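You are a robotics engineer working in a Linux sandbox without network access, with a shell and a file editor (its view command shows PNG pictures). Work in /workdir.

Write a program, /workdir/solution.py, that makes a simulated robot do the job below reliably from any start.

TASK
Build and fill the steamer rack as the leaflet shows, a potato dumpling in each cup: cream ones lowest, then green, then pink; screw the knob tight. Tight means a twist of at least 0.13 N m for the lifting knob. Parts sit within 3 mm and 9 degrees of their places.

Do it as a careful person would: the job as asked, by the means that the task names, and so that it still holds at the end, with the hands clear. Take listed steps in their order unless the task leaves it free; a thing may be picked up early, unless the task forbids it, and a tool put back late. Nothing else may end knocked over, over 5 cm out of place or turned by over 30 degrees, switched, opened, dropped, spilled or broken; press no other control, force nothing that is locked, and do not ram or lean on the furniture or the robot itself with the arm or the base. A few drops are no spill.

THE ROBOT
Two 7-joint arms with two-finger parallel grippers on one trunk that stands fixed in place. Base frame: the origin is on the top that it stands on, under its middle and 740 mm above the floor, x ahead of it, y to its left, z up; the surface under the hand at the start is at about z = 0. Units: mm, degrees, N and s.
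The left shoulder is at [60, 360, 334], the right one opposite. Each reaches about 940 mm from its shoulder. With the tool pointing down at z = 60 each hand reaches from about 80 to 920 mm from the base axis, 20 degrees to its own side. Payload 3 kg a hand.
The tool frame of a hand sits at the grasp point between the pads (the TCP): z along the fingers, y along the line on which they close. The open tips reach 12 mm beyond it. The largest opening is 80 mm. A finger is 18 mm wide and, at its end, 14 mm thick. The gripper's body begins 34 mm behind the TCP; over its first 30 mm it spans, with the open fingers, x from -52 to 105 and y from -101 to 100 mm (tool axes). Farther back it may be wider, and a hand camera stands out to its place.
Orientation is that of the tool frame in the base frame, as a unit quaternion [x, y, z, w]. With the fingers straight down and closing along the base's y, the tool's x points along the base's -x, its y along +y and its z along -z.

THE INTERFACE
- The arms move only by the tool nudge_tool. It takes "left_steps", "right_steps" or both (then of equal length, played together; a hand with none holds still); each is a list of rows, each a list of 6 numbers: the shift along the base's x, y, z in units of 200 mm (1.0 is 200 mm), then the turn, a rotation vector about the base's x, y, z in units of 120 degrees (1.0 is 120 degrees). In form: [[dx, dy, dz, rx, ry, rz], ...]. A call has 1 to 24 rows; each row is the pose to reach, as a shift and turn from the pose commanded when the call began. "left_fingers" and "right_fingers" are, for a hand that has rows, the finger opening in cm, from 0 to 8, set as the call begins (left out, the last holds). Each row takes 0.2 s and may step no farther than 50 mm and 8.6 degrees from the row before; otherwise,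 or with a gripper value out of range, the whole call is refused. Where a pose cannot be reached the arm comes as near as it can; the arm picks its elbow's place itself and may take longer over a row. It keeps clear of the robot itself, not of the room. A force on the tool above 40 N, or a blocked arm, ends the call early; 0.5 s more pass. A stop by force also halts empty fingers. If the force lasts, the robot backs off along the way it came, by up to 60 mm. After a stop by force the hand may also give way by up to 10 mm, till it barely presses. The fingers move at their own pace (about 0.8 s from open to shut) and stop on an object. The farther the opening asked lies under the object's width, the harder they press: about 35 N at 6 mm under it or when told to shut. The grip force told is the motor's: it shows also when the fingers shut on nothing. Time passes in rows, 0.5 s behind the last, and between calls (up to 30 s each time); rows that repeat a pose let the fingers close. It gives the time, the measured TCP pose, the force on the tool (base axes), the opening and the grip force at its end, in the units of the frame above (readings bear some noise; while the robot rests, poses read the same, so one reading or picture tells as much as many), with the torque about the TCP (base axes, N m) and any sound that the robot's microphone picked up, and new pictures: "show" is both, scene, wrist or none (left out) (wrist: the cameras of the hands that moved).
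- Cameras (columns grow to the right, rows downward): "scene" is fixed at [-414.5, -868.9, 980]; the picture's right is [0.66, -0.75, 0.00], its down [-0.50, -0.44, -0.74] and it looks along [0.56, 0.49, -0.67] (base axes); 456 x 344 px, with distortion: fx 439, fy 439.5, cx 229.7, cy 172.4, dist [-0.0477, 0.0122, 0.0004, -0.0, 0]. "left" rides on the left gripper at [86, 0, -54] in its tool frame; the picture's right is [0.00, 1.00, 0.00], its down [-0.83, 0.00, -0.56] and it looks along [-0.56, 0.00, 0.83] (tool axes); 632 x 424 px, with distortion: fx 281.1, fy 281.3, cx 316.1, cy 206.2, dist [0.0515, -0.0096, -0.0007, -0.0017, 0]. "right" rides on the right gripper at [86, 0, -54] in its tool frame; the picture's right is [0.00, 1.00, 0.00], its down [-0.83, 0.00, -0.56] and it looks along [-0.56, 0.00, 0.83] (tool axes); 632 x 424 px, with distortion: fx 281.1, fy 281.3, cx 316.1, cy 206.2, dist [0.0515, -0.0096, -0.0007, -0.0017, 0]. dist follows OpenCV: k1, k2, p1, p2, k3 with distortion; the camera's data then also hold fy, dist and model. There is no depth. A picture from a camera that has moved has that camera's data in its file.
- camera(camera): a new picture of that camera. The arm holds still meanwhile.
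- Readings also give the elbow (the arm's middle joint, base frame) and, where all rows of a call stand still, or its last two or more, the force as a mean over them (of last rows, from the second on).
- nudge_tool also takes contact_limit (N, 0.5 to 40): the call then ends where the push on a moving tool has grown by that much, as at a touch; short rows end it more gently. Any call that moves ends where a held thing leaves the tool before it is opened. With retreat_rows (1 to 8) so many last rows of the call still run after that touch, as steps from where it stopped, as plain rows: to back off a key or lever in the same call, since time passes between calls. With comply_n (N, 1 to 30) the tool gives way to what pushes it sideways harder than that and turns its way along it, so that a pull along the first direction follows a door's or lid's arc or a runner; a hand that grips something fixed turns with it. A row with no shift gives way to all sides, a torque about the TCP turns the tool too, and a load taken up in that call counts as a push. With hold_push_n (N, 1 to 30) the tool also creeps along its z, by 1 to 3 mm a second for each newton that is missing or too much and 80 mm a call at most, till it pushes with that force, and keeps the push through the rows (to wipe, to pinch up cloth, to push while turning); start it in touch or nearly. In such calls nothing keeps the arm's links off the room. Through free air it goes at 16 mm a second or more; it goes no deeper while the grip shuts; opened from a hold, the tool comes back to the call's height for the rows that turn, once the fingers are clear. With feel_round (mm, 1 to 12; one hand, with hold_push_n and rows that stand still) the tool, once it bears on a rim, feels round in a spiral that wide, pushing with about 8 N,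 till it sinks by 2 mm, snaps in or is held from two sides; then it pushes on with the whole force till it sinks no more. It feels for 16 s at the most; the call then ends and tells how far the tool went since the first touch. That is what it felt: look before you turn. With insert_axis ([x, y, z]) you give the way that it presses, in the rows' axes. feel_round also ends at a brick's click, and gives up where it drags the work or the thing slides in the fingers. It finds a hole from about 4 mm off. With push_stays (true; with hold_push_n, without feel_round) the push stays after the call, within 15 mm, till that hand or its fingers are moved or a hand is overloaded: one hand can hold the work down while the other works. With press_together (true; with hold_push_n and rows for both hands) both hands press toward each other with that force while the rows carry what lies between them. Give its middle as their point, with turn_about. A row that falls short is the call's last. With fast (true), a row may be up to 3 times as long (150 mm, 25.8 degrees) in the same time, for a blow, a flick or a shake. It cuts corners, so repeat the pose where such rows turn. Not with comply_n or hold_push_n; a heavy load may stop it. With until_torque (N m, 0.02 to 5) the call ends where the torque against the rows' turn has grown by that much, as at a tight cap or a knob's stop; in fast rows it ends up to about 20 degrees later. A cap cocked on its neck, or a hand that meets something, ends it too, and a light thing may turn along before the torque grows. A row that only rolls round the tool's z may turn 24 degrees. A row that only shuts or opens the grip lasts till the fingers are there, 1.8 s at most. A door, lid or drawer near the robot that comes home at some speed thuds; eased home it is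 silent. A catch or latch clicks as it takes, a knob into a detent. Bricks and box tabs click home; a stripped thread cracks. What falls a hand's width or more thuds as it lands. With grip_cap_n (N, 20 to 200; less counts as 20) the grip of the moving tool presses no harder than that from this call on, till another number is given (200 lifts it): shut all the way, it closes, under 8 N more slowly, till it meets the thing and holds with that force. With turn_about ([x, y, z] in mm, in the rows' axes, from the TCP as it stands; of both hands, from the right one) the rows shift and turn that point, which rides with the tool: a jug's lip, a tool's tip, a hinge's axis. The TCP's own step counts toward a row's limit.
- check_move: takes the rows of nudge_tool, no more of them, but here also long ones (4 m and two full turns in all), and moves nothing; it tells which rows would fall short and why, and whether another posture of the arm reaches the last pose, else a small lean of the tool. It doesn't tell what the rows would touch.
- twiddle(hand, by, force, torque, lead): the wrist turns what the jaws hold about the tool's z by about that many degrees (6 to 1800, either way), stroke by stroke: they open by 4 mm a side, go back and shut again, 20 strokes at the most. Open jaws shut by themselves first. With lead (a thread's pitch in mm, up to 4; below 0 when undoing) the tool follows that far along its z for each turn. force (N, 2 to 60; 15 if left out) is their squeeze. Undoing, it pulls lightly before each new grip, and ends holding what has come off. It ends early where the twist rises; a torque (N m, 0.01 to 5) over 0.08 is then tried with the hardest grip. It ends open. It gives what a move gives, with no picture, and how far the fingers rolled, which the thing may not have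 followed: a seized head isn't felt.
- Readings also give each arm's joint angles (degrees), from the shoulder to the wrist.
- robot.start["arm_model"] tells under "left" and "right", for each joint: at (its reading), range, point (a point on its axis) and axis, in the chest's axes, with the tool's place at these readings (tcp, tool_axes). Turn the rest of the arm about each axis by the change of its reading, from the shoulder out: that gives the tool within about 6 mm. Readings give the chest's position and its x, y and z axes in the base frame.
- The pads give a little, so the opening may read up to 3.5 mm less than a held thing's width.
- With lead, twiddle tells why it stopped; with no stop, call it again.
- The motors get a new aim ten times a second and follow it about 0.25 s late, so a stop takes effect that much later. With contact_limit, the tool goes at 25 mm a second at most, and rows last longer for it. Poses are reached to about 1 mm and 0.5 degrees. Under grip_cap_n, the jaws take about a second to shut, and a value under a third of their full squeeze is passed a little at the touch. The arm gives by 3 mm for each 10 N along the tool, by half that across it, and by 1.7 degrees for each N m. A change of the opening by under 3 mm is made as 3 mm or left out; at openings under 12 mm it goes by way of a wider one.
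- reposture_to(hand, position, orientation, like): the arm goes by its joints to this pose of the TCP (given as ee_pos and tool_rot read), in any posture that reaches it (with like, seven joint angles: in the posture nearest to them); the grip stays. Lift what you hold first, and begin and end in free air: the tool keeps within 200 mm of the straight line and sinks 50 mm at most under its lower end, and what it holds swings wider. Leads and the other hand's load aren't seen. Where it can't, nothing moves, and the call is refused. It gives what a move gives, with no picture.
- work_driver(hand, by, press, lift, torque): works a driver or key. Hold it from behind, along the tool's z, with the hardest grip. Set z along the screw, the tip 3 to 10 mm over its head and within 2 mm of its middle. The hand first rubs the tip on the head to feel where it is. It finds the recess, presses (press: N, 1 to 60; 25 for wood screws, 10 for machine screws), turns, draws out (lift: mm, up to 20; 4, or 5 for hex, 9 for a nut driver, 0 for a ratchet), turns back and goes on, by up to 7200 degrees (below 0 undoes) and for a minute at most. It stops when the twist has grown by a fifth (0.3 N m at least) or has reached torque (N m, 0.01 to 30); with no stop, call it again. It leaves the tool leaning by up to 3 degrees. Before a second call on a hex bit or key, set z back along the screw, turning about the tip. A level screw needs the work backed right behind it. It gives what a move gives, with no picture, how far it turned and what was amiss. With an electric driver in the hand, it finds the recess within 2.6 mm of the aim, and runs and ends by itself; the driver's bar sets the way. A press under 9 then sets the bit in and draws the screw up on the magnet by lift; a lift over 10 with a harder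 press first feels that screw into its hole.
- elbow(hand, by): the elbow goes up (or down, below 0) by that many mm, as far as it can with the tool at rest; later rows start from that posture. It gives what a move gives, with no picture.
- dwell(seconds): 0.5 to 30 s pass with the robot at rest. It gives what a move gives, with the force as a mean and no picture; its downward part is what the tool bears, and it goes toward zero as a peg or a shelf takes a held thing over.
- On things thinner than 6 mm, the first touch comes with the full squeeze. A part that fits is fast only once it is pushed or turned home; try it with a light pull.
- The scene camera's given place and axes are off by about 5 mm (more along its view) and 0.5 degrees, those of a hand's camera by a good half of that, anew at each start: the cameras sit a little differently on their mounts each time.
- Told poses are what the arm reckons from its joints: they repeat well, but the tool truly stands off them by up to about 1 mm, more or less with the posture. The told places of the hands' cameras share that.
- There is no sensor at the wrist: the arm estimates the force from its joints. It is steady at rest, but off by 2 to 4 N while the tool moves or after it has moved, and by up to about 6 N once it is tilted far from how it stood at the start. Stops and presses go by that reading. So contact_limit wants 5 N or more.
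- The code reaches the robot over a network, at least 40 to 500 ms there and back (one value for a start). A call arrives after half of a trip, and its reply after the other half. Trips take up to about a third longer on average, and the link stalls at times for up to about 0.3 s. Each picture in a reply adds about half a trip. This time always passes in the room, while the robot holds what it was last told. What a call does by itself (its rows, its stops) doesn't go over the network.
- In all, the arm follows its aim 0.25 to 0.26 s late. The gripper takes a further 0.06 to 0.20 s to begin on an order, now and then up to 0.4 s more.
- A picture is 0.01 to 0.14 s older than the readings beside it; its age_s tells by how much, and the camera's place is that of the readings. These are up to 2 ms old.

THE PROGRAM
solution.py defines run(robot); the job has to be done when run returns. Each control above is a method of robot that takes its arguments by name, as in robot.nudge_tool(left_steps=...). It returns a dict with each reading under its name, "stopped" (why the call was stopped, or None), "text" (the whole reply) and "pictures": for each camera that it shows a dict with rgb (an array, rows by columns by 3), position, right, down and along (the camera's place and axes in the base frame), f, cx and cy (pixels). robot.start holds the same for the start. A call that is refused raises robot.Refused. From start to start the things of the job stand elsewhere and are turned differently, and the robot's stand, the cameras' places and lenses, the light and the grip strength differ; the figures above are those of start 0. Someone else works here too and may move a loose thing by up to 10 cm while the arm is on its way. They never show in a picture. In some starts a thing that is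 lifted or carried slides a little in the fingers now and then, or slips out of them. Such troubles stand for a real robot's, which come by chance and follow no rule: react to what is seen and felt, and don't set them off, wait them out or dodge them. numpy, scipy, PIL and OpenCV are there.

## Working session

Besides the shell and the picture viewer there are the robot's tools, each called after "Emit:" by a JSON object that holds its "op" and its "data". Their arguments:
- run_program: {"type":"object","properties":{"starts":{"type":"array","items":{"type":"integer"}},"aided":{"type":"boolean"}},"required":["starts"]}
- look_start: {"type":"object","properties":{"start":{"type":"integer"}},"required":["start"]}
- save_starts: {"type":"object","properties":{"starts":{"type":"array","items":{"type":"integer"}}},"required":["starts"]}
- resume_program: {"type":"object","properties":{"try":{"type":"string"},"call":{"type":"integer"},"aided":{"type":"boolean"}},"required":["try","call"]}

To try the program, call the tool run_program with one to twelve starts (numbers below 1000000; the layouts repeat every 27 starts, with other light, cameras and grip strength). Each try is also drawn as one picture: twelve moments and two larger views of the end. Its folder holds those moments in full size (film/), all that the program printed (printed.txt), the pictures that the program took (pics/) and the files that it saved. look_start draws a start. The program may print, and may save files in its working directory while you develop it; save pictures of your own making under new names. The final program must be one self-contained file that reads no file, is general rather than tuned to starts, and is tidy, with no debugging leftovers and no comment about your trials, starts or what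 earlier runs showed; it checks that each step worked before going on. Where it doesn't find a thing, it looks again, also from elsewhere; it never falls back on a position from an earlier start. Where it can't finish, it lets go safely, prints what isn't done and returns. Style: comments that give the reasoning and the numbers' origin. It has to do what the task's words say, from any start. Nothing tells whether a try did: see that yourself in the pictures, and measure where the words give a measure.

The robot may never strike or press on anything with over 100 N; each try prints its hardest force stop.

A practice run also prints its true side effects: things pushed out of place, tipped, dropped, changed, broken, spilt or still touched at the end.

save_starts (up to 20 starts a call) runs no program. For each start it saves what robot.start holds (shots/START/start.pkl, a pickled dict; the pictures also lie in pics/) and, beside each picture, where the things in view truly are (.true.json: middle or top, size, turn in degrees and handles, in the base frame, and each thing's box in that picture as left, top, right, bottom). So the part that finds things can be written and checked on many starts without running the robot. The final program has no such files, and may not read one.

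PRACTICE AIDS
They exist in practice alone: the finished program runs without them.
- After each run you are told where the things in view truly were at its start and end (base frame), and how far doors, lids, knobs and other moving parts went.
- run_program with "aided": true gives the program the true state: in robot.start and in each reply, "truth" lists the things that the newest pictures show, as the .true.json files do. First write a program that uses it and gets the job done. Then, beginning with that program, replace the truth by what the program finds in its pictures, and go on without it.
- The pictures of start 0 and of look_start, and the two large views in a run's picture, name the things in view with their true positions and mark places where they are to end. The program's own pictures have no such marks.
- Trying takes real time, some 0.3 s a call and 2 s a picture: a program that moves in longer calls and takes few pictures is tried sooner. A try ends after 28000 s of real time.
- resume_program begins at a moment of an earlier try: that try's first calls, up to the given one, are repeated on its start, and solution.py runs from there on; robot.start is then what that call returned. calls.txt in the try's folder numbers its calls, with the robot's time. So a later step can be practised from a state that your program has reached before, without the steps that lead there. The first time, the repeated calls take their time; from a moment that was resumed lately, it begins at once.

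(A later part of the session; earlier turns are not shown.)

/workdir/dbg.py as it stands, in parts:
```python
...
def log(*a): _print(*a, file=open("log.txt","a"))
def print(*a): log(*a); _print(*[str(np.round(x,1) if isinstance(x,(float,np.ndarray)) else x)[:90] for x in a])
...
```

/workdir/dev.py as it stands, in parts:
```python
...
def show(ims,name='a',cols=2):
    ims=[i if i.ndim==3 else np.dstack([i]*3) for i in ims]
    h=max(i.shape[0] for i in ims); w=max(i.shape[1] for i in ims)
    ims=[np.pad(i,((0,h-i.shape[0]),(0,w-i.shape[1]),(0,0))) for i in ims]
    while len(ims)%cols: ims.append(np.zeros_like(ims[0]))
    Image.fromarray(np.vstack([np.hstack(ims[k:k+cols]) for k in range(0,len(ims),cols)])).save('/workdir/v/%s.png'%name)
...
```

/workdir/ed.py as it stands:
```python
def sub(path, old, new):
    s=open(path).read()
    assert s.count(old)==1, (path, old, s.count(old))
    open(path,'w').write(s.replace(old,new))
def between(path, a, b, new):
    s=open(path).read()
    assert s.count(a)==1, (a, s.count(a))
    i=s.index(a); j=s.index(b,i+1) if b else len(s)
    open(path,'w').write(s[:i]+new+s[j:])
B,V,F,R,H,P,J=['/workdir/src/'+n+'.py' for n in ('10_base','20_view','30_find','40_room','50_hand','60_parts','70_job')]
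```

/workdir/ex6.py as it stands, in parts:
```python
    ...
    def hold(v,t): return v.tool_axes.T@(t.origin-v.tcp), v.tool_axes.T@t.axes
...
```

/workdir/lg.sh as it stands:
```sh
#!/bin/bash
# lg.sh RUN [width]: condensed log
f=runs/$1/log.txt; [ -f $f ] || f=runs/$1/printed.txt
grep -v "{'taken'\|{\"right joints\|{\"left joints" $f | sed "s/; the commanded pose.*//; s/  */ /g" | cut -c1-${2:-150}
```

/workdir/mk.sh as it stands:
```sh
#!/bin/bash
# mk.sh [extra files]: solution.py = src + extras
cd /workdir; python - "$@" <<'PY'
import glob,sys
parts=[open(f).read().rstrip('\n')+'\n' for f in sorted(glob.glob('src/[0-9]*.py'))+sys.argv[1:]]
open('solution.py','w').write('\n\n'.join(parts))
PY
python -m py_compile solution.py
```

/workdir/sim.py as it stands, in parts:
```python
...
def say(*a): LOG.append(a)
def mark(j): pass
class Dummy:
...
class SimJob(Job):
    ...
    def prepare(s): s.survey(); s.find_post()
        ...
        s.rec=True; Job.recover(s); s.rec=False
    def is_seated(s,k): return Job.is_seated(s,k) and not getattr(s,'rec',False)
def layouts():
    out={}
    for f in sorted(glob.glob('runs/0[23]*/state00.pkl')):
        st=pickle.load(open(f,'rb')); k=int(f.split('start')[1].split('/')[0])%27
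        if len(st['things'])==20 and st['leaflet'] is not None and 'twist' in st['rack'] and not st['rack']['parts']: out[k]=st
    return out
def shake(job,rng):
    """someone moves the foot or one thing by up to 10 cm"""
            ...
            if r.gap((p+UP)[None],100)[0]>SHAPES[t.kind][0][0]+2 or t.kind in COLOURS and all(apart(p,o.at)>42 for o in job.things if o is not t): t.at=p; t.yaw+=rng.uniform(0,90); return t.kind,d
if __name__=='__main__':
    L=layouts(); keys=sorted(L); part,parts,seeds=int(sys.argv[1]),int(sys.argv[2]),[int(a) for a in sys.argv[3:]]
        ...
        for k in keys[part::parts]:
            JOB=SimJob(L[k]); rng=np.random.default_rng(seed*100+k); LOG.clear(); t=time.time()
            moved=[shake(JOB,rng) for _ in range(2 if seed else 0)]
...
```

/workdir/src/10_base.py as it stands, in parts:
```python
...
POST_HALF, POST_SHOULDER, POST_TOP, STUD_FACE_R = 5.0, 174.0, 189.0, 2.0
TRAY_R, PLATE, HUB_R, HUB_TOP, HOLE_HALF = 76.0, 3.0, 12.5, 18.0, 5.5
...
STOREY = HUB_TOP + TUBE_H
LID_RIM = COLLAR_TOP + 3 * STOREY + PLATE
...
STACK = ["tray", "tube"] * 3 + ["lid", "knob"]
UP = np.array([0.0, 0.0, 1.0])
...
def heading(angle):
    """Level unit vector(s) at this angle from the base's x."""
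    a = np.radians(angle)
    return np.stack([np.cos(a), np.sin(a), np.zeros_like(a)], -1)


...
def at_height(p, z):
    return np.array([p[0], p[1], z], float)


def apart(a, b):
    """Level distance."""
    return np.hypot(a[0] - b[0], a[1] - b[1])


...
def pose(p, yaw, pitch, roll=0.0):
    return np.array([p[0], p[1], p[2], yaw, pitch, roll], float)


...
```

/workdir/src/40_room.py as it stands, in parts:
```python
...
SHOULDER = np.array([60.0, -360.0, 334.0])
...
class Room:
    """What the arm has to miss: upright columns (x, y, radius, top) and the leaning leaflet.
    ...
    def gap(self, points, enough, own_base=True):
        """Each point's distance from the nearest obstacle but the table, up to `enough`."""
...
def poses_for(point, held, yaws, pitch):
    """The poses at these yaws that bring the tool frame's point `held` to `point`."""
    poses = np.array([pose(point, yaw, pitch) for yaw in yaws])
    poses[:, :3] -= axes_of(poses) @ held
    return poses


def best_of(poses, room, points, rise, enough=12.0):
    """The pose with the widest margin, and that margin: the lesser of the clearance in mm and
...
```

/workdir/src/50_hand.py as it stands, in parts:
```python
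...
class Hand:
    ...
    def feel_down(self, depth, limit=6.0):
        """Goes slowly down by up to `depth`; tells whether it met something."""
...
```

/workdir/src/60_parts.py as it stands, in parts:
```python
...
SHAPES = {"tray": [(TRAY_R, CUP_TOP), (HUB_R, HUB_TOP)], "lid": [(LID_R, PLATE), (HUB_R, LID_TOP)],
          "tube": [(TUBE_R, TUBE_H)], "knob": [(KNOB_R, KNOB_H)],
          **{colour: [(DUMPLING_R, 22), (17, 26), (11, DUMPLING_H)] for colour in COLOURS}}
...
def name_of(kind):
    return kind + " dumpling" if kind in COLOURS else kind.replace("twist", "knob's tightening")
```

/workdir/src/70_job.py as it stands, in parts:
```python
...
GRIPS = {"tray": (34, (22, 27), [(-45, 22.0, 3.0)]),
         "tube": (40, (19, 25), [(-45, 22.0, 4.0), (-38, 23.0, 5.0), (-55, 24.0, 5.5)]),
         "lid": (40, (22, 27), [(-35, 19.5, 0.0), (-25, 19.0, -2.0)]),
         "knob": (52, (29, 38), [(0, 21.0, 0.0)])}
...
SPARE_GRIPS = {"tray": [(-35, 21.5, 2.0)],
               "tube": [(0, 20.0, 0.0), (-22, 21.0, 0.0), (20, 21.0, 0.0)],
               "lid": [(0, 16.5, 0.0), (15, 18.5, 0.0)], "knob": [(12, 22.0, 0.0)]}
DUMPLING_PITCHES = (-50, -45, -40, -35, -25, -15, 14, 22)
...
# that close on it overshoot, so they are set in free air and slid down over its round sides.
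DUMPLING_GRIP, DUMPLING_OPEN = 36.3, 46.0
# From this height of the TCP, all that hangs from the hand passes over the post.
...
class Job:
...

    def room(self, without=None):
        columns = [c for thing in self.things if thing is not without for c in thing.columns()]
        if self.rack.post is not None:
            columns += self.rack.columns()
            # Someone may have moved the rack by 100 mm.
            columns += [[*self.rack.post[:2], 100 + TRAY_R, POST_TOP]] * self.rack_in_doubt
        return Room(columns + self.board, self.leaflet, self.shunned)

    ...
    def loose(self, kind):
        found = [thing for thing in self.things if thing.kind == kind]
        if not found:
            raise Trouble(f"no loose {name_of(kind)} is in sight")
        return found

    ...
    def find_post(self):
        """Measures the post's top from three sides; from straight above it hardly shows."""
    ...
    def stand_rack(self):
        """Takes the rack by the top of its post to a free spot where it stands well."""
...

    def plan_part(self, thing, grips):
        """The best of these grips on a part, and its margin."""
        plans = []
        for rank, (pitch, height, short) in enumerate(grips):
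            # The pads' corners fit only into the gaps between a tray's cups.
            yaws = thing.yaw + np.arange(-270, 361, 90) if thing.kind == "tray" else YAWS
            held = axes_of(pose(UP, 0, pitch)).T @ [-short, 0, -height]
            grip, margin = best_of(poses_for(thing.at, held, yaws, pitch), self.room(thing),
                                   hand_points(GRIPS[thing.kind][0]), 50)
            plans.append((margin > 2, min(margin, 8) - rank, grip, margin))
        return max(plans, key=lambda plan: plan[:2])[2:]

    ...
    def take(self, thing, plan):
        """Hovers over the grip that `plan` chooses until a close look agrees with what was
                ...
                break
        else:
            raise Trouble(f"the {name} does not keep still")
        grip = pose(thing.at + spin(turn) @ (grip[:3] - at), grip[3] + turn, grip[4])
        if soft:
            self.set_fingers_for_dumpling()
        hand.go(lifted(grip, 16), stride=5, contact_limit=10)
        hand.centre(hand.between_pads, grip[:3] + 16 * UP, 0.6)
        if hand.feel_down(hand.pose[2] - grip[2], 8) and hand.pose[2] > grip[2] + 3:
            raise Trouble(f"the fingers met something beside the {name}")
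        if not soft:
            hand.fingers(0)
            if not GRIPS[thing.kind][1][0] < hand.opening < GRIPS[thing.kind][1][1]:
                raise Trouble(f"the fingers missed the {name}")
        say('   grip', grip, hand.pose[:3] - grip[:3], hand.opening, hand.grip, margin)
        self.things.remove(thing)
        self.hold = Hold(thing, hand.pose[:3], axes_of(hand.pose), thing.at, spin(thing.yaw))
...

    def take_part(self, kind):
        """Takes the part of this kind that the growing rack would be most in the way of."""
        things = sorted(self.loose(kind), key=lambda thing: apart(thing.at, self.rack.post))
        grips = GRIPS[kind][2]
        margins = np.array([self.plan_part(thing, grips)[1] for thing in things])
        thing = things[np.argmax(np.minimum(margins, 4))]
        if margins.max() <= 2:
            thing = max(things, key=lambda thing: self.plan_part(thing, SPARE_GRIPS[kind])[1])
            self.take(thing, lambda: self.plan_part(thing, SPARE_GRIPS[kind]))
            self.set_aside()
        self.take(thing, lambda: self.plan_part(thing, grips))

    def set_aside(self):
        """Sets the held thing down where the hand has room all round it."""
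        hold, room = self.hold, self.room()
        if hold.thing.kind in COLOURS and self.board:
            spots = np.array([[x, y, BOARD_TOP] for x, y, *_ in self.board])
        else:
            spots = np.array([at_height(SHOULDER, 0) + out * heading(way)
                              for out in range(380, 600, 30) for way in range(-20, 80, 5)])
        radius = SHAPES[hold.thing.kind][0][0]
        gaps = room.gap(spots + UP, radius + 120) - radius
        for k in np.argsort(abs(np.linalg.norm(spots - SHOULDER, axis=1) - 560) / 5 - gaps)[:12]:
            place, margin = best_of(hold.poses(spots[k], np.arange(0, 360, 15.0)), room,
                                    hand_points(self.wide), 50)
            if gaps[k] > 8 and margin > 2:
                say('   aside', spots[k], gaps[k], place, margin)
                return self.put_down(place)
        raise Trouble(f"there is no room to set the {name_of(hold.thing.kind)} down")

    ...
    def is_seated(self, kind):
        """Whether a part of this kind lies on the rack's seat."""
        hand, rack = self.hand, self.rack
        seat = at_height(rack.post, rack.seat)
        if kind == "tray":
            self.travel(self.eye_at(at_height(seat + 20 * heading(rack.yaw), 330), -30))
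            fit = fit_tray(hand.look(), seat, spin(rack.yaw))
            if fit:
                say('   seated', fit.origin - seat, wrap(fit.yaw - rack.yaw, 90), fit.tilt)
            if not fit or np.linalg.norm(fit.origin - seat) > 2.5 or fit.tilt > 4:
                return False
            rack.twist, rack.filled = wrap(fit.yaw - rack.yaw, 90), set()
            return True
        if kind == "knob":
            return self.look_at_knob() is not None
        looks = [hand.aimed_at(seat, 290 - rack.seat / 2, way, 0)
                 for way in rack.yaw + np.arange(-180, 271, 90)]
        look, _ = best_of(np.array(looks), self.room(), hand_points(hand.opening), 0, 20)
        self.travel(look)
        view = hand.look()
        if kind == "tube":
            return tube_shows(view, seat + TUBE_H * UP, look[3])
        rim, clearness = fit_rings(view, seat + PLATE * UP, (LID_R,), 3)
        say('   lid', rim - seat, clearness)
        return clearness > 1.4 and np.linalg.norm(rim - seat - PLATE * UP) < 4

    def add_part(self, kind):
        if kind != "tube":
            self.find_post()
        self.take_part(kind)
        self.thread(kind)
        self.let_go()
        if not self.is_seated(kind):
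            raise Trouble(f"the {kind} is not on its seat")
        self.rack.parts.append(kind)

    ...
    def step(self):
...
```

```bash
cd /workdir; cat > simdraw.py <<'E'
exec(open('sim.py').read().split("if __name__")[0])
def draw(job,title=''):
    im=np.full((520,620,3),255,np.uint8); px=lambda p:(int((350-p[1])*0.55),int((760-p[0])*0.6*0.55/0.6+40))
    for x,y,r,top in job.room().columns: cv2.circle(im,px((x,y)),int(r*.55),(170,170,170),1)
    C=dict(cream=(200,170,0),green=(0,150,0),pink=(255,0,150),tube=(0,0,255),knob=(0,0,0),tray=(90,90,90),lid=(0,150,200))
    for t in job.things: cv2.circle(im,px(t.at),int(SHAPES[t.kind][0][0]*.55),C[t.kind],2)
    cv2.circle(im,px(job.rack.post),int(76*.55),(255,0,0),2)
    m,b,h=job.leaflet; a=np.cross(UP,b); cv2.line(im,px(m-h*a),px(m+h*a),(0,0,0),2); cv2.putText(im,title,(5,15),0,0.5,(0,0,0))
    return im
if __name__=='__main__':
    L=layouts(); ims=[]
    for k in map(int,sys.argv[1:]):
        JOB=SimJob(L[k]); ims.append(draw(JOB,str(k))); JOB.stand_rack(); ims.append(draw(JOB,str(k)))
        print(k,JOB.rack.post,JOB.leaflet,[(t.kind,t.at[:2].round()) for t in JOB.things if t.kind in('tube','knob')])
        for n in (0,2,4,8):
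            JOB.rack.parts=STACK[:n]; JOB.rack.filled={0,1,2,3} if n else set()
            print(n,[[round(float(JOB.plan_part(t,[g])[1]),1) for g in GRIPS[t.kind][2]+SPARE_GRIPS[t.kind]] for t in JOB.things if t.kind in ('tube','knob')])
    show(ims)
E
OMP_NUM_THREADS=1 python simdraw.py 1 3 8
```

```text
1 [ 361.06 -171.88    0.  ] (array([ 593., -242.,    0.]), array([ 1.  , -0.02,  0.  ]), np.float64(220.0)) [('knob', array([ 446., -247.])), ('tube', array([ 261., -312.])), ('tube', array([ 206., -160.])), ('tube', array([ 192., -208.]))]
0 [[-1.9, 3.8], [5.2, 8.1, 7.8, -99.0, 3.3, 2.4], [6.9, 11.0, -0.4, 0.5, 6.2, 6.1], [1.8, 6.9, 4.0, -99.0, 2.7, 1.7]]
2 [[-1.9, 3.7], [2.5, 6.0, -3.7, -99.0, 3.3, 2.4], [6.9, 11.0, -0.4, 0.5, 6.0, 6.1], [1.8, 6.9, -3.3, -99.0, 2.9, 1.7]]
4 [[-12.2, -4.6], [-0.2, 3.2, -6.4, -99.0, 3.3, 1.9], [5.2, 7.2, -0.4, 0.5, 5.5, 4.2], [1.8, 4.2, -3.3, -99.0, 2.9, 1.7]]
8 [[-13.9, -4.7], [-0.2, 3.2, -6.4, -99.0, -0.3, 0.4], [5.2, 7.2, -0.4, 0.5, 5.5, 4.2], [1.8, 4.2, -3.3, -99.0, -0.5, -1.6]]
3 [ 379.07 -204.38    0.  ] (array([ 619.96, -259.5 ,    0.  ]), array([ 1.  , -0.02,  0.  ]), np.float64(217.5)) [('knob', array([ 505., -295.])), ('tube', array([ 245., -141.])), ('tube', array([ 243., -265.])), ('tube', array([ 175., -142.]))]
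0 [[-1.0, 11.0], [11.0, 11.0, 7.7, 6.0, 11.0, 11.0], [10.7, 6.7, 7.7, -99.0, 3.1, 2.2], [9.7, 11.0, 5.8, 0.2, 6.3, 6.1]]
2 [[-1.0, 11.0], [2.8, 11.0, -3.3, 6.0, 11.0, 7.4], [0.4, -1.3, 3.8, -99.0, 3.1, 0.6], [9.7, 11.0, 5.8, 0.2, 6.3, 6.1]]
4 [[-1.0, 11.0], [2.8, 11.0, -3.3, 6.0, 9.4, 7.4], [-15.7, -17.5, 0.9, -99.0, -3.0, -6.6], [9.7, 11.0, 5.8, 0.2, 6.3, 6.1]]
8 [[-7.9, 5.4], [2.8, 11.0, -3.3, 6.0, 9.4, 7.4], [-15.7, -27.2, 0.9, -99.0, -11.0, -16.4], [9.7, 11.0, 5.8, 0.2, 6.3, 6.1]]
8 [ 352.58 -177.18    0.  ] (array([ 584.09, -184.  ,    0.  ]), array([1.  , 0.02, 0.  ]), np.float64(215.0)) [('knob', array([ 459., -214.])), ('tube', array([ 191., -141.])), ('tube', array([ 192., -208.])), ('tube', array([ 198., -283.]))]
0 [[-5.7, 4.7], [8.4, 11.0, 2.4, 1.6, 7.3, 6.3], [2.4, 7.8, 0.4, -99.0, 2.9, 1.8], [6.0, 3.9, 0.4, -99.0, -99.0, -99.0]]
2 [[-5.8, 4.7], [8.4, 11.0, 2.4, 1.6, 6.3, 6.2], [2.6, 4.8, -2.5, -99.0, 2.9, 1.6], [6.0, 3.9, -0.1, -99.0, -99.0, -99.0]]
4 [[-12.5, -5.3], [1.1, 4.5, 2.4, 1.6, 6.0, 5.3], [2.6, 4.8, -2.5, -99.0, 2.9, 1.8], [-1.3, 2.2, -7.8, -99.0, -99.0, -99.0]]
8 [[-15.2, -5.3], [1.1, 4.5, 2.4, 1.5, 6.0, 5.3], [2.6, 4.8, -2.5, -99.0, -2.3, -6.3], [-1.3, -1.3, -7.8, -99.0, -99.0, -99.0]]
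```

View /workdir/v/a.png

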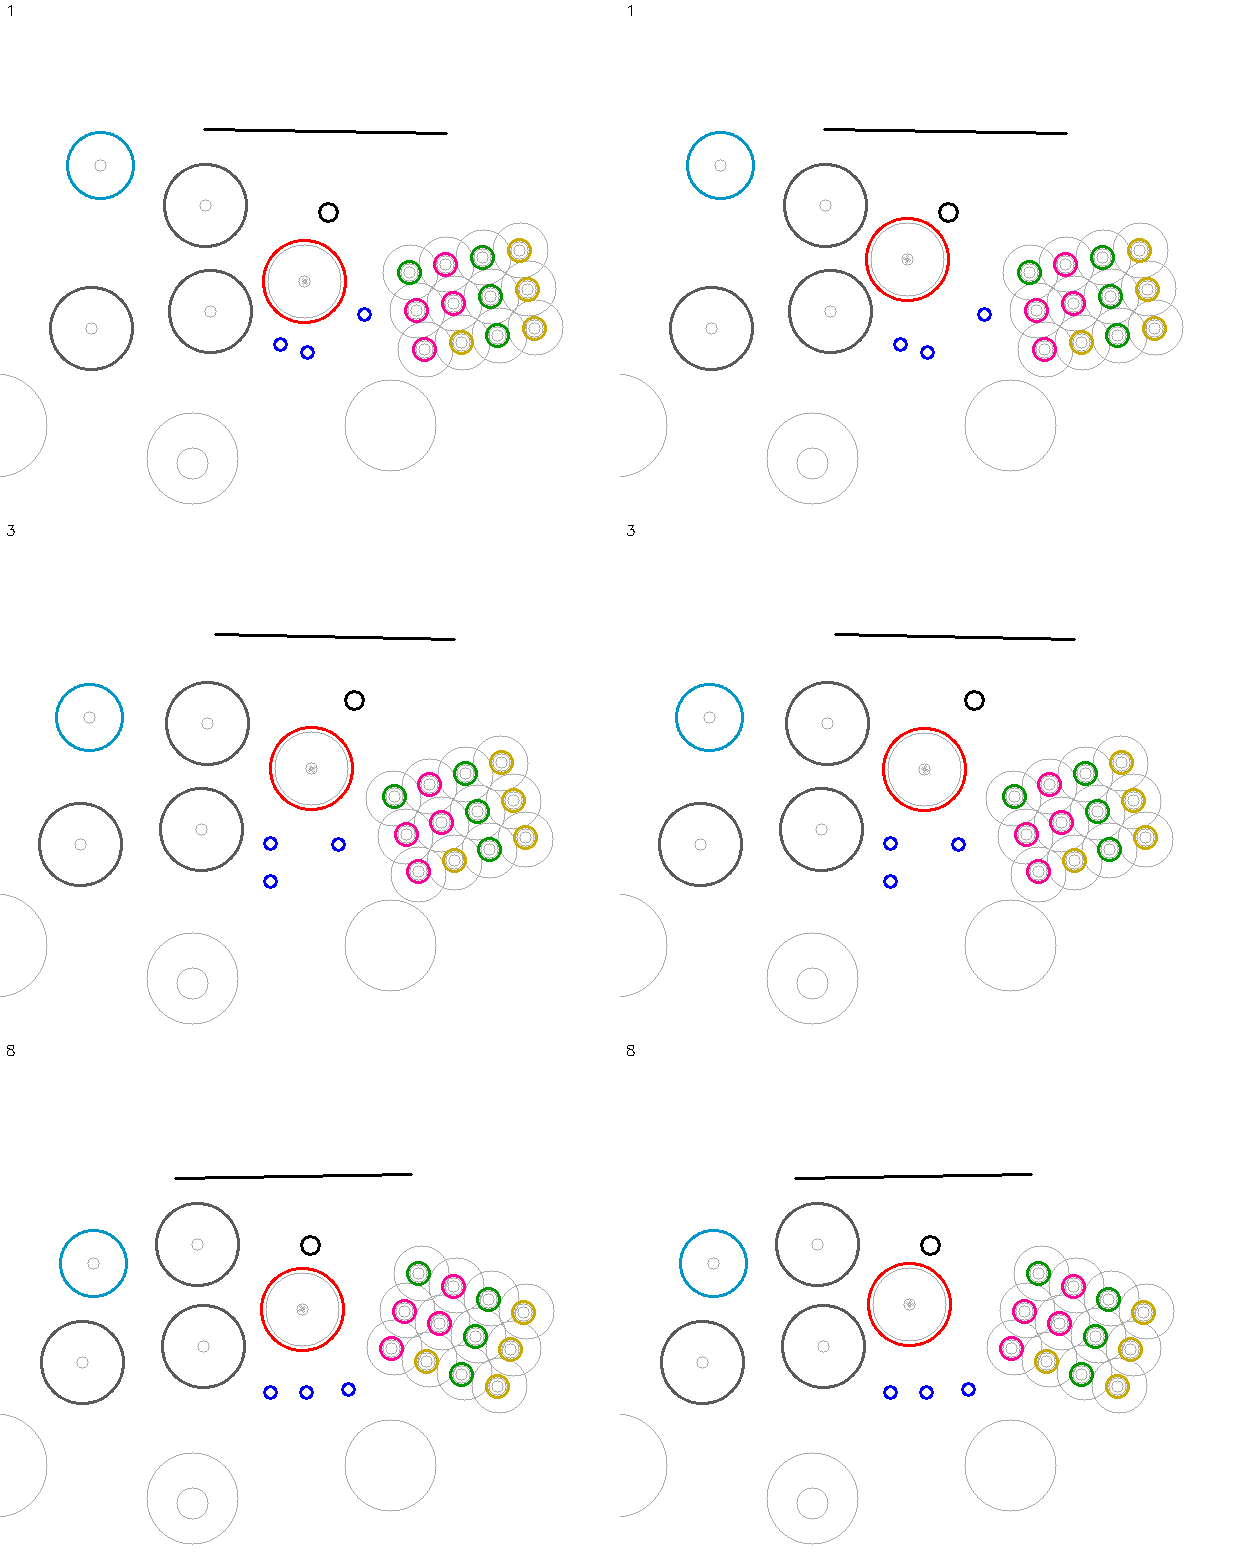

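```bash
cd /workdir; python - <<'E'
from ed import *
between(J,'    def room(self, without=None):','        return Room(columns + self.board','''    def room(self, without=None, growth=0.0):
        """The obstacles as they are, or as they will be once the rack has grown by so much."""
        rack = self.rack
        columns = [c for thing in self.things if thing is not without for c in thing.columns()]
        if rack.post is not None:
            columns += rack.columns()
            if growth:
                columns.append([*rack.post[:2], TRAY_R, rack.seat + growth])
            if self.rack_in_doubt:
                # Someone may have moved it by 100 mm.
                columns.append([*rack.post[:2], TRAY_R + 100, POST_TOP])
''')
sub(J,'''    def plan_part(self, thing, grips):''','''    def plan_part(self, thing, grips, growth=0.0):''')
sub(J,'''best_of(poses_for(thing.at, held, yaws, pitch), self.room(thing),
''','''best_of(poses_for(thing.at, held, yaws, pitch), self.room(thing, growth),
''')
sub(J,'"knob": [(12, 22.0, 0.0)]}','"knob": [(12, 22.0, 0.0), (24, 23.0, 0.0)]}')
between(J,'    def take_part(self, kind):','        hold, room = self.hold, self.room()','''    def take_part(self, kind):
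        """Takes the part of this kind that the growing rack would be most in the way of."""
        grips = GRIPS[kind][2]

        def rank(thing):
            now, later = (self.plan_part(thing, grips, growth)[1] for growth in (0, 2 * STOREY))
            return min(now, 3), -later - apart(thing.at, self.rack.post) / 50

        thing = max(self.loose(kind), key=rank)
        if self.plan_part(thing, grips)[1] <= 2:
            self.move_aside(thing)
        self.take(thing, lambda: self.plan_part(thing, grips))

    def make_room(self):
        """Moves the small parts that the next storey would shut in."""
        for thing in [thing for thing in self.things if thing.kind in ("tube", "lid", "knob")]:
            grips = GRIPS[thing.kind][2] + SPARE_GRIPS[thing.kind]
            if self.plan_part(thing, grips, STOREY)[1] <= 2 < self.plan_part(thing, grips)[1]:
                self.move_aside(thing)

    def move_aside(self, thing):
        """Brings a part to where the hand has room all round it."""
        grips = GRIPS[thing.kind][2] + SPARE_GRIPS[thing.kind]
        self.take(thing, lambda: self.plan_part(thing, grips))
''')
between(J,'        hold, room = self.hold, self.room()','        gaps = room.gap(','''        hold, room = self.hold, self.room(growth=LID_RIM - self.rack.seat)
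        spots = np.array([at_height(SHOULDER, 0) + out * heading(way)
                          for out in range(380, 600, 30) for way in range(-20, 80, 5)])
        radius = SHAPES[thing.kind][0][0]
''')
sub(J,'to set the {name_of(hold.thing.kind)} down','to set the {thing.kind} down')
sub(J,'''        if kind != "tube":
            self.find_post()
''','''        if kind == "tray":
            self.make_room()
        if kind != "tube":
            self.find_post()
''')
E
sed -i "s/if len(st\['things'\])==20 and/if len(st['things'])==20 and sum(t['kind']=='green' for t in st['things'])==4 and sum(t['kind']=='tray' for t in st['things'])==3 and/" sim.py
sed -i 's/^def mark(j): pass/def mark(j): pass\n_p=print; SEEN=[]\ndef print(*a,**k):\n    if a[0]=="Looking again:":\n        if str(a[1]) not in SEEN: SEEN.append(str(a[1])); _p("   ",JOB.rack.next,len(JOB.rack.parts),a[1])\n    else: SEEN.clear(); _p(*a,**k)/' sim.py
export OMP_NUM_THREADS=1 OPENBLAS_NUM_THREADS=1; (timeout 570 python sim.py 0 2 0 > s0.txt 2>&1 &  timeout 570 python sim.py 1 2 0 > s1.txt 2>&1; wait); cat s0.txt s1.txt | cut -c1-200
```

```text
layout 0 seed 0 [] next None min plan 6.4 grip 2.3 spare 5.3 aside 0 stand 1 rows 4178 cpu 79
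layout 2 seed 0 [] next None min plan 6.3 grip 5.8 spare 5.3 aside 1 stand 1 rows 4271 cpu 83
layout 6 seed 0 [] next None min plan 6.4 grip 2.8 spare 1.4 aside 1 stand 1 rows 4324 cpu 76
layout 10 seed 0 [] next None min plan 6.4 grip 3.4 spare 5.8 aside 0 stand 1 rows 4104 cpu 83
layout 26 seed 0 [] next None min plan 5.8 grip 5.9 spare 5.7 aside 2 stand 1 rows 4381 cpu 84
layout 1 seed 0 [] next None min plan 5.7 grip 4.2 spare 2.8 aside 1 stand 1 rows 4364 cpu 72
layout 3 seed 0 [] next None min plan 6.3 grip 6.1 spare 5.8 aside 2 stand 1 rows 4451 cpu 69
layout 8 seed 0 [] next None min plan 6.5 grip 4.8 spare 1.4 aside 1 stand 1 rows 4281 cpu 84
layout 11 seed 0 [] next None min plan 7.3 grip 3.9 spare 2.8 aside 1 stand 1 rows 4287 cpu 82
```

```bash
cd /workdir; ./mk.sh dbg.py; export OMP_NUM_THREADS=1 OPENBLAS_NUM_THREADS=1; nohup python sim.py 0 1 1 2 3 > s2.txt 2>&1 &
```

```text
(no output)
```

Emit:
{"op": "run_program", "data": {"starts": [88,90], "aided": true}}

```text
start 88: the program ran to its end; ended at 1287 s after 822 calls; force stops 0; side effects: none; picture: runs/035_start88/film.png
truly, at the start (base frame, mm): steamer foot middle [393.0, -225.0, 94.0], turned -108.0 degrees; plain dumpling middle [223.0, -590.0, 25.0], turned -101.0 degrees; plain dumpling middle [365.0, -617.0, 25.0], turned -101.0 degrees; plain dumpling middle [294.0, -603.0, 25.0], turned -101.0 degrees; plain dumpling middle [249.0, -456.0, 25.0], turned -101.0 degrees; steamer tray middle [267.0, -36.0, 9.0], turned -89.0 degrees; spacer tube middle [273.0, -258.0, 14.0], turned -66.0 degrees; spinach dumpling middle [378.0, -550.0, 25.0], turned -101.0 degrees; spinach dumpling middle [404.0, -417.0, 25.0], turned -101.0 degrees; spinach dumpling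 middle [236.0, -523.0, 25.0], turned -101.0 degrees; spinach dumpling middle [307.0, -537.0, 25.0], turned -101.0 degrees; steamer tray middle [455.0, -20.0, 9.0], turned -103.0 degrees; spacer tube middle [221.0, -159.0, 14.0], turned -110.0 degrees; beet dumpling middle [320.0, -470.0, 25.0], turned -101.0 degrees; beet dumpling middle [391.0, -484.0, 25.0], turned -101.0 degrees; beet dumpling middle [262.0, -389.0, 25.0], turned -101.0 degrees
truly, at the end (base frame, mm): steamer foot middle [402.0, -235.0, 94.0], turned -70.0 degrees; plain dumpling middle [383.0, -278.0, 42.0], turned -75.0 degrees; plain dumpling middle [421.0, -192.0, 42.0], turned -114.0 degrees; plain dumpling middle [287.0, -600.0, 25.0], turned -96.0 degrees; plain dumpling middle [249.0, -457.0, 25.0], turned -98.0 degrees; steamer tray middle [267.0, -36.0, 9.0], turned -89.0 degrees; spacer tube middle [402.0, -234.0, 56.0], turned -131.0 degrees; spinach dumpling middle [378.0, -550.0, 25.0], turned -101.0 degrees; spinach dumpling middle [404.0, -417.0, 25.0], turned -101.0 degrees; spinach dumpling middle [236.0, -523.0, 25.0], turned -101.0 degrees; spinach dumpling middle [307.0, -537.0, 25.0], turned -101.0 degrees; steamer tray middle [402.0, -234.0, 33.0], turned -159.0 degrees; spacer tube middle [221.0, -159.0, 14.0], turned -110.0 degrees; beet dumpling middle [320.0, -470.0, 25.0], turned -101.0 degrees; beet dumpling middle [391.0, -484.0, 25.0], turned -101.0 degrees; beet dumpling middle [262.0, -390.0, 25.0], turned -101.0 degrees
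Looking again: the fingers met something beside the cream dumpling
Looking again: the fingers met something beside the cream dumpling
Looking again: the fingers met something beside the cream dumpling
Looking again: the fingers met something beside the cream dumpling
Looking again: the fingers met something beside the cream dumpling
Looking again: the fingers met something beside the cream dumpling
Looking again: the fingers met something beside the cream dumpling
Looking again: the fingers met something beside the cream dumpling
Looking again: the fingers met something beside the cream dumpling
Looking again: the fingers met something beside the cream dumpling
Looking again: the fingers met something beside the cream dumpling
Looking again: the fingers met something beside the cream dumpling
Looking again: the fingers met something beside the cream dumpling
Looking again: the fingers met something beside the cream dumpling
Looking again: the fingers met something beside the cream dumpling
Looking again: the fingers met something beside the cream dumpling
Looking again: the fingers met something beside the cream dumpling
Looking again: the fingers met something beside the cream dumpling
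Looking again: the cream dumpling is not in the fingers as it was
Looking again: the fingers met something beside the cream dumpling
Not done: the leaflet's steps from the cream dumpling on.

start 90: the program ran to its end; ended at 782 s after 472 calls; force stops 0; side effects: none; picture: runs/035_start90/film.png
truly, at the start (base frame, mm): steamer foot middle [333.0, -230.0, 94.0], turned -89.0 degrees; plain dumpling middle [226.0, -611.0, 25.0], turned -94.0 degrees; plain dumpling middle [370.0, -621.0, 25.0], turned -94.0 degrees; plain dumpling middle [298.0, -616.0, 25.0], turned -94.0 degrees; plain dumpling middle [236.0, -475.0, 25.0], turned -94.0 degrees; steamer tray middle [253.0, -17.0, 9.0], turned -93.0 degrees; spacer tube middle [232.0, -129.0, 14.0], turned -82.0 degrees; spinach dumpling middle [375.0, -554.0, 25.0], turned -94.0 degrees; spinach dumpling middle [385.0, -418.0, 25.0], turned -94.0 degrees; spinach dumpling middle [231.0, -543.0, 25.0], turned -94.0 degrees; spinach dumpling middle [303.0, -548.0, 25.0], turned -94.0 degrees; steamer tray middle [474.0, -19.0, 9.0], turned -103.0 degrees; spacer tube middle [183.0, -179.0, 14.0], turned -102.0 degrees; beet dumpling middle [308.0, -481.0, 25.0], turned -94.0 degrees; beet dumpling middle [380.0, -486.0, 25.0], turned -94.0 degrees; beet dumpling middle [241.0, -407.0, 25.0], turned -94.0 degrees
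truly, at the end (base frame, mm): steamer foot middle [389.0, -198.0, 94.0], turned -64.0 degrees; plain dumpling middle [217.0, -609.0, 25.0], turned -77.0 degrees; plain dumpling middle [433.0, -214.0, 42.0], turned -52.0 degrees; steamer tray middle [253.0, -17.0, 9.0], turned -93.0 degrees; spacer tube middle [232.0, -129.0, 14.0], turned -82.0 degrees; spinach dumpling middle [385.0, -418.0, 25.0], turned -94.0 degrees; steamer tray middle [389.0, -198.0, 33.0], turned -154.0 degrees; spacer tube middle [183.0, -179.0, 14.0], turned -102.0 degrees; steamer tray middle [211.0, 177.0, 9.0], turned -51.0 degrees; spacer tube middle [388.0, -198.0, 56.0], turned -88.0 degrees; drip cover middle [453.0, 170.0, 7.0], turned -69.0 degrees; lifting knob middle [524.0, -305.0, 14.0], turned -102.0 degrees; steamer leaflet middle [692.0, -225.0, 133.0], turned -93.0 degrees
Looking again: the fingers met something beside the cream dumpling
Looking again: the fingers met something beside the cream dumpling
Looking again: the fingers met something beside the cream dumpling
Looking again: the fingers met something beside the cream dumpling
Looking again: the fingers met something beside the cream dumpling
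Looking again: the fingers met something beside the cream dumpling
Looking again: the fingers met something beside the cream dumpling
Looking again: the fingers met something beside the cream dumpling
Looking again: the fingers met something beside the cream dumpling
Looking again: the fingers met something beside the cream dumpling
Looking again: the fingers met something beside the cream dumpling
Not done: the leaflet's steps from the cream dumpling on.
```

```bash
cd /workdir; ./lg.sh 035_start90 130 | sed -n 1,75p; python - <<'E'
import numpy as np,re
np.set_printoptions(suppress=True,precision=1,linewidth=170)
a=np.loadtxt('/workdir/runs/035_start90/arm.txt')
c=[int(x) for x in re.findall(r'^# \d+ cream call (\d+)',open('/workdir/runs/035_start90/log.txt').read(),re.M)]
print(c[:8]); print(a[(a[:,0]>c[0])&(a[:,0]<=c[1]+1)][:,[0,1,2,3,4,19,20,21,22,23]])
E
cat s2.txt | cut -c1-220
```

```text
 post [-1. -1. 0.] -0.31
# 0 tray call 29 pic 9 t 45.1 cpu 15
 stand [ 332.54 -229.59 0. ] [ 388.06 -199.99 0. ] 26.31 31.17
 post [-0.4 2.4 0. ] 0.39
# 1 tray call 48 pic 13 t 72.2 cpu 17
 post [ 0.1 -0.2 0. ] 0.48
 seen tray [473.1 -18.18 0.13] [0.45 0.18 0.13] -12.68
 seen tray [473.13 -18.15 0.14] [0.03 0.03 0.14] -12.68
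 grip [473.79 -15.22 22. 77.32 -45. 0. ] [-0.39 0.02 -0.1 ] 24.4 29.0 11.0
 in hand [-1.28 -0.9 0.58] [-0.02 0.14 -0.23]
 bias [0. 0.6 0. ]
 lowest [ 391.66 -196.5 96.32 27.13 -44.64 0.11] 51
 in hand [-0.03 0.06 0.05] [-0.03 -0.09 -0.02]
 in hand [ 0.03 -0.06 0.03] [ 0.09 0.02 -0.02]
 stud [array([ -0.11, 0.32, 189. ])] [ -0.18 -0.24 177.56]
 in hand [-0.1 0.08 -0.05] [ 0.18 0.07 -0.66]
 wiggled None [ 0.13 0.11 167.42] [ 3.2 -3.4 -3.1]
 lowered None [ 0.23 0.01 76.02] [ 3.7 -0.5 -0.7]
 seated [ 0.21 -0.47 0.12] -0.74 0.08
# 2 tube call 96 pic 23 t 139.1 cpu 23
 rings [ 1.1 0.45 -1.5 ] 2.36 0.64
 seen tube [ 210.1 -236.09 28. ] [ 0.82 0.22 28. ] 0.0
 grip [ 213.93 -232.88 23. 40. -38. 0. ] [ 0.07 -0.82 0.7 ] 22.4 28.7 5.65
 rings 2.12
 in hand [-0.46 -0.45 0.37] [0. 0. 0.]
 lowest [ 389.17 -192.49 98.33 79.95 -37.84 -0.28] 33
 rings 1.86
 in hand [ 0.07 -0.39 1.1 ] [0. 0. 0.]
 rings 1.93
 in hand [-0.06 0.06 0. ] [0. 0. 0.]
 stud [array([ -0.22, -0.32, 189. ])] [ 0.28 0.03 176.65]
 rings 2.04
 in hand [ 0.08 1.32 -3.01] [0. 0. 0.]
 wiggled None [ -0.1 0.53 164.74] [ 3.4 -4.6 -0.1]
 lowered None [ 0.17 0.37 76.14] [ 3.1 -1.7 -0.1]
 contrasts [1.72 1.45] 116.87
# 3 cream call 129 pic 29 t 193.4 cpu 27
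 margins [7.67 7.46 7.59 7.77]
 plan 3 [ 223.97 -610.86 10. ] [ 223.47 -610.51 33.06 -35. -25. 0. ] [ 431.72 -213.33 64.18 20. -25. 0. ]
 seen cream [ 225.44 -610.67 10. ] [1.47 0.19 0. ] 0.0
Looking again: the fingers met something beside the cream dumpling
# 4 cream call 139 pic 30 t 219.3 cpu 37
 post [0.2 0.2 0. ] -0.4
# 5 cream call 162 pic 37 t 250.4 cpu 47
 margins [7.67 7.47 7.59 7.82]
 plan 3 [ 221.4 -610.91 10. ] [ 220.81 -610.76 33.06 -15. -25. 0. ] [ 431.81 -213.44 64.18 20. -25. 0. ]
 seen cream [ 222.69 -611.33 10. ] [ 1.29 -0.42 0. ] 0.0
Looking again: the fingers met something beside the cream dumpling
# 6 cream call 173 pic 38 t 281.0 cpu 58
 post [0. 0. 0.] -0.29
# 7 cream call 196 pic 45 t 310.6 cpu 66
 margins [7.66 7.48 7.82 7.52]
 plan 3 [ 296.65 -616.01 10. ] [ 296.06 -615.85 33.06 -15. -25. 0. ] [ 431.73 -213.67 64.18 20. -25. 0. ]
 seen cream [ 297.24 -615.93 10. ] [0.59 0.07 0. ] 0.0
 grip [ 296.65 -615.78 33.06 -15. -25. 0. ] [-0.15 -0.42 0.14] 36.8 1.6 8.38
 in hand [0.34 0.3 0. ] [0. 0. 0.]
 in hand [-0.23 0.04 0. ] [0. 0. 0.]
 dots [0.04 0.37 3.3 ]
 in hand [ 0.11 -0.42 0. ] [0. 0. 0.]
 low dots 7 [ 0.47 -0.18 0. ]
 placed [-0.1 -0.21 17.8 ]
# 8 cream call 217 pic 50 t 354.5 cpu 75
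 margins [7.23 7.48 7.83]
 plan 2 [ 222.69 -611.33 10. ] [ 222.35 -610.83 33.06 -55. -25. 0. ] [ 371.56 -241.68 64.18 -70. -25. 0. ]
 seen cream [ 222.16 -611.64 10. ] [-0.54 -0.32 0. ] 0.0
Looking again: the fingers met something beside the cream dumpling
# 9 cream call 226 pic 51 t 374.8 cpu 82
 post [ 0.1 -0.1 0. ] 0.69
 cup cream 1.51
# 10 cream call 249 pic 58 t 406.2 cpu 91
 margins [7.24 7.46 7.86]
 plan 2 [ 219.95 -612.36 10. ] [ 219.79 -611.77 33.06 -75. -25. 0. ] [ 372.2 -241.97 64.18 -70. -25. 0. ]
 seen cream [ 220.74 -612.86 10. ] [ 0.79 -0.5 0. ] 0.0
Looking again: the fingers met something beside the cream dumpling
# 11 cream call 256 pic 59 t 428.0 cpu 98
[129, 139, 162, 173, 196, 217, 226, 249]
[[ 130.   204.3  416.7 -254.5  209.5   46.4    0.     3.8   -2.1    0.5]
 [ 132.   207.8  291.3 -485.1  209.5   46.4    0.     1.7    0.5   -0.5]
 [ 133.   211.1  222.8 -610.5   64.8   46.4    0.     1.1   -0.4    1.1]
 [ 135.   212.8  222.8 -610.5   64.7   36.4    0.     1.3   -0.6    0.9]
 [ 136.   214.6  225.4 -610.4   49.7   36.4    0.1    0.2   -2.1    1.7]
 [ 137.   215.9  225.6 -610.4   48.9   36.4    0.     0.5   -1.     2. ]
 [ 138.   217.1  224.7 -610.9   48.8   36.4    0.     0.1   -0.7    1.4]
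 [ 139.   219.3  224.9 -611.1   39.5   36.8    1.9    1.3   -1.6    1.2]
 [ 140.   220.7  224.9 -611.1   39.6   45.6    0.1    1.3   -1.5    1.3]]
layout 0 seed 1 [('lid', array([-21.,  96.])), ('tray', array([-70., -16.]))] next None min plan 6.4 grip 2.3 spare 5.3 aside 0 stand 1 rows 4176 cpu 84
    tray 0 there is no clear way
layout 1 seed 1 [('tray', array([-61.,  74.])), ('foot', array([ 16., -43.]))] next tray min plan 0.0 grip 0.0 spare 11.0 aside 0 stand 9 rows 964 cpu 7
layout 2 seed 1 [('foot', array([-20., -47.])), ('foot', array([36., 30.]))] next None min plan 6.2 grip 6.0 spare 5.5 aside 1 stand 1 rows 4276 cpu 79
layout 3 seed 1 [('tray', array([ 56., -70.])), ('lid', array([-76.,  31.]))] next None min plan 6.3 grip 6.1 spare 5.8 aside 2 stand 1 rows 4446 cpu 78
layout 6 seed 1 [('knob', array([ 61., -14.])), ('tray', array([34., -5.]))] next None min plan 6.4 grip 3.2 spare 3.6 aside 0 stand 1 rows 4161 cpu 91
    tray 4 there is no room to take the tray
    green 4 no loose green dumpling is in sight
layout 8 seed 1 [('knob', array([-61., -66.])), ('tray', array([-72., -15.]))] next green min plan 6.5 grip 5.6 spare 0.9 aside 0 stand 1 rows 3387 cpu 64
layout 10 seed 1 [('foot', array([-6., 66.])), ('foot', array([-40., -40.]))] next None min plan 6.4 grip 3.4 spare 5.8 aside 0 stand 1 rows 4104 cpu 66
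layout 11 seed 1 [('tube', array([20., 36.])), ('foot', array([70., 38.]))] next None min plan 7.3 grip 3.0 spare 5.9 aside 0 stand 0 rows 4029 cpu 52
layout 26 seed 1 [('tube', array([ 28., -11.])), ('tray', array([-11.,  41.]))] next None min plan 5.8 grip 5.9 spare 5.7 aside 1 stand 1 rows 4226 cpu 59
layout 0 seed 2 [('tray', array([ 3., 55.])), ('tube', array([80., 18.]))] next None min plan 0.0 grip 0.0 spare 8.8 aside 0 stand 0 rows 171 cpu 0
layout 1 seed 2 [('lid', array([  6., -30.])), ('foot', array([ 9., 35.]))] next None min plan 5.7 grip 4.2 spare 5.5 aside 1 stand 1 rows 4362 cpu 63
layout 2 seed 2 [('foot', array([-24.,  74.])), ('foot', array([ 36., -59.]))] next None min plan 0.0 grip 0.0 spare 6.1 aside 0 stand 0 rows 181 cpu 0
layout 3 seed 2 [('knob', array([31., 30.])), ('tube', array([ 43., -11.]))] next None min plan 0.0 grip 0.0 spare 8.3 aside 0 stand 0 rows 177 cpu 0
layout 6 seed 2 [('foot', array([ 41., -33.])), ('tray', array([-5., 72.]))] next None min plan 0.0 grip 0.0 spare 7.2 aside 0 stand 0 rows 179 cpu 0
    knob 7 there is no room to take the knob
layout 8 seed 2 [('foot', array([29., 39.])), ('tube', array([ 73., -14.]))] next knob min plan 6.4 grip 5.6 spare 0.9 aside 0 stand 1 rows 3221 cpu 54
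layout 10 seed 2 [('tube', array([-33., -74.])), ('tray', array([-28., -13.]))] next None min plan 0.0 grip 0.0 spare 9.1 aside 0 stand 0 rows 171 cpu 0
layout 11 seed 2 [('foot', array([ 90., -43.])), ('foot', array([-40.,  -7.]))] next None min plan 0.0 grip 0.0 spare 6.9 aside 0 stand 0 rows 179 cpu 0
layout 26 seed 2 [('tray', array([-23., -73.])), ('tube', array([-76.,  61.]))] next None min plan 0.0 grip 0.0 spare 5.9 aside 0 stand 0 rows 185 cpu 0
layout 0 seed 3 [('tube', array([-72., -28.])), ('tray', array([-21., -60.]))] next None min plan 0.0 grip 0.0 spare 8.8 aside 0 stand 0 rows 171 cpu 0
layout 1 seed 3 [('tray', array([18., 55.])), ('foot', array([36.,  9.]))] next None min plan 0.0 grip 0.0 spare 7.1 aside 0 stand 0 rows 181 cpu 0
layout 2 seed 3 [('knob', array([-23., -80.])), ('foot', array([ 1., 43.]))] next None min plan 0.0 grip 0.0 spare 6.7 aside 0 stand 0 rows 181 cpu 0
layout 3 seed 3 [('tray', array([-39.,  22.])), ('tray', array([ 39., -21.]))] next None min plan 0.0 grip 0.0 spare 8.3 aside 0 stand 0 rows 177 cpu 0
layout 6 seed 3 [('tray', array([ 43., -16.])), ('tray', array([-34.,  43.]))] next None min plan 0.0 grip 0.0 spare 5.9 aside 0 stand 0 rows 181 cpu 0
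layout 8 seed 3 [('foot', array([-62.,   0.])), ('tube', array([  6., -39.]))] next None min plan 0.0 grip 10.9 spare 0.5 aside 1 stand 0 rows 482 cpu 1
layout 10 seed 3 [('foot', array([ 64., -18.])), ('tray', array([-57., -30.]))] next None min plan 0.0 grip 0.0 spare 11.0 aside 0 stand 0 rows 169 cpu 0
layout 11 seed 3 [('tray', array([52., 59.])), ('lid', array([86., 49.]))] next None min plan 0.0 grip 0.0 spare 5.9 aside 0 stand 0 rows 181 cpu 0
layout 26 seed 3 [('tray', array([-33.,  -6.])), ('tray', array([25., 48.]))] next None min plan 0.0 grip 0.0 spare 5.9 aside 0 stand 0 rows 185 cpu 0
```

```bash
cd /workdir; ls runs/033_start58 | grep -v pkl; python - <<'E'
from ed import *
sub(J,'DUMPLING_GRIP, DUMPLING_OPEN = 36.3, 46.0','DUMPLING_GRIP, DUMPLING_OPEN = 36.6, 46.0')
sub(J,'''        if hand.feel_down(hand.pose[2] - grip[2], 8) and hand.pose[2] > grip[2] + 3:''','''        # Rubbing down a dumpling's sides reads as up to 10 N.
        if hand.feel_down(hand.pose[2] - grip[2], 20 if soft else 8) and hand.pose[2] > grip[2] + 3:''')
sub('sim.py','JOB=SimJob(L[k]); rng','JOB=SimJob(pickle.loads(pickle.dumps(L[k]))); rng')
sub('sim.py','''    def is_seated(s,k): return Job.is_seated(s,k) and not getattr(s,'rec',False)''','''    def is_seated(s,k): return not getattr(s,'rec',False) and Job.is_seated(s,k)''')
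E
cat > simdbg.py <<'E'
exec(open('simdraw.py').read().split("\nif __name__=='__main__':\n    L=")[0])
import traceback
L=layouts(); ims=[]
for a in sys.argv[1:]:
    k,seed=map(int,a.split(':'))
    JOB=SimJob(pickle.loads(pickle.dumps(L[k]))); rng=np.random.default_rng(seed*100+k); [shake(JOB,rng) for _ in range(2 if seed else 0)]
    try:
        JOB.prepare()
        while JOB.rack.next: JOB.step()
    except Trouble as e:
        _p(a,e,[f.name for f in traceback.extract_tb(e.__traceback__)],'goal',JOB.goal,'hand',JOB.hand.pose,'post',JOB.rack.post,JOB.rack.parts)
        ims.append(draw(JOB,a)); pickle.dump((JOB.things,JOB.rack,JOB.goal,JOB.hand.pose),open('v/fail_%d_%d.pkl'%(k,seed),'wb'))
show(ims)
E
OMP_NUM_THREADS=1 python simdbg.py 1:1 8:1
```

```text
arm.txt
calls.txt
film.png
log.txt
printed.txt
solution.py
1:1 there is no clear way ['<module>', 'step', 'stand_rack', 'travel', 'travel'] goal [ 335.86 -247.51  168.     61.28    0.      0.  ] hand [ 337.3  -189.83  186.05   60.    -25.      0.  ] post [ 335.86 -247.51    0.  ] []
8:1 there is no room to take the tray ['<module>', 'step', 'add_part', 'take_part', 'move_aside', 'take'] goal [ 365.61 -109.84  186.44   65.    -25.      0.  ] hand [ 365.61 -109.84  186.44   65.    -25.      0.  ] post [ 369.54 -166.58    0.  ] ['tray', 'tube', 'tray', 'tube']
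```

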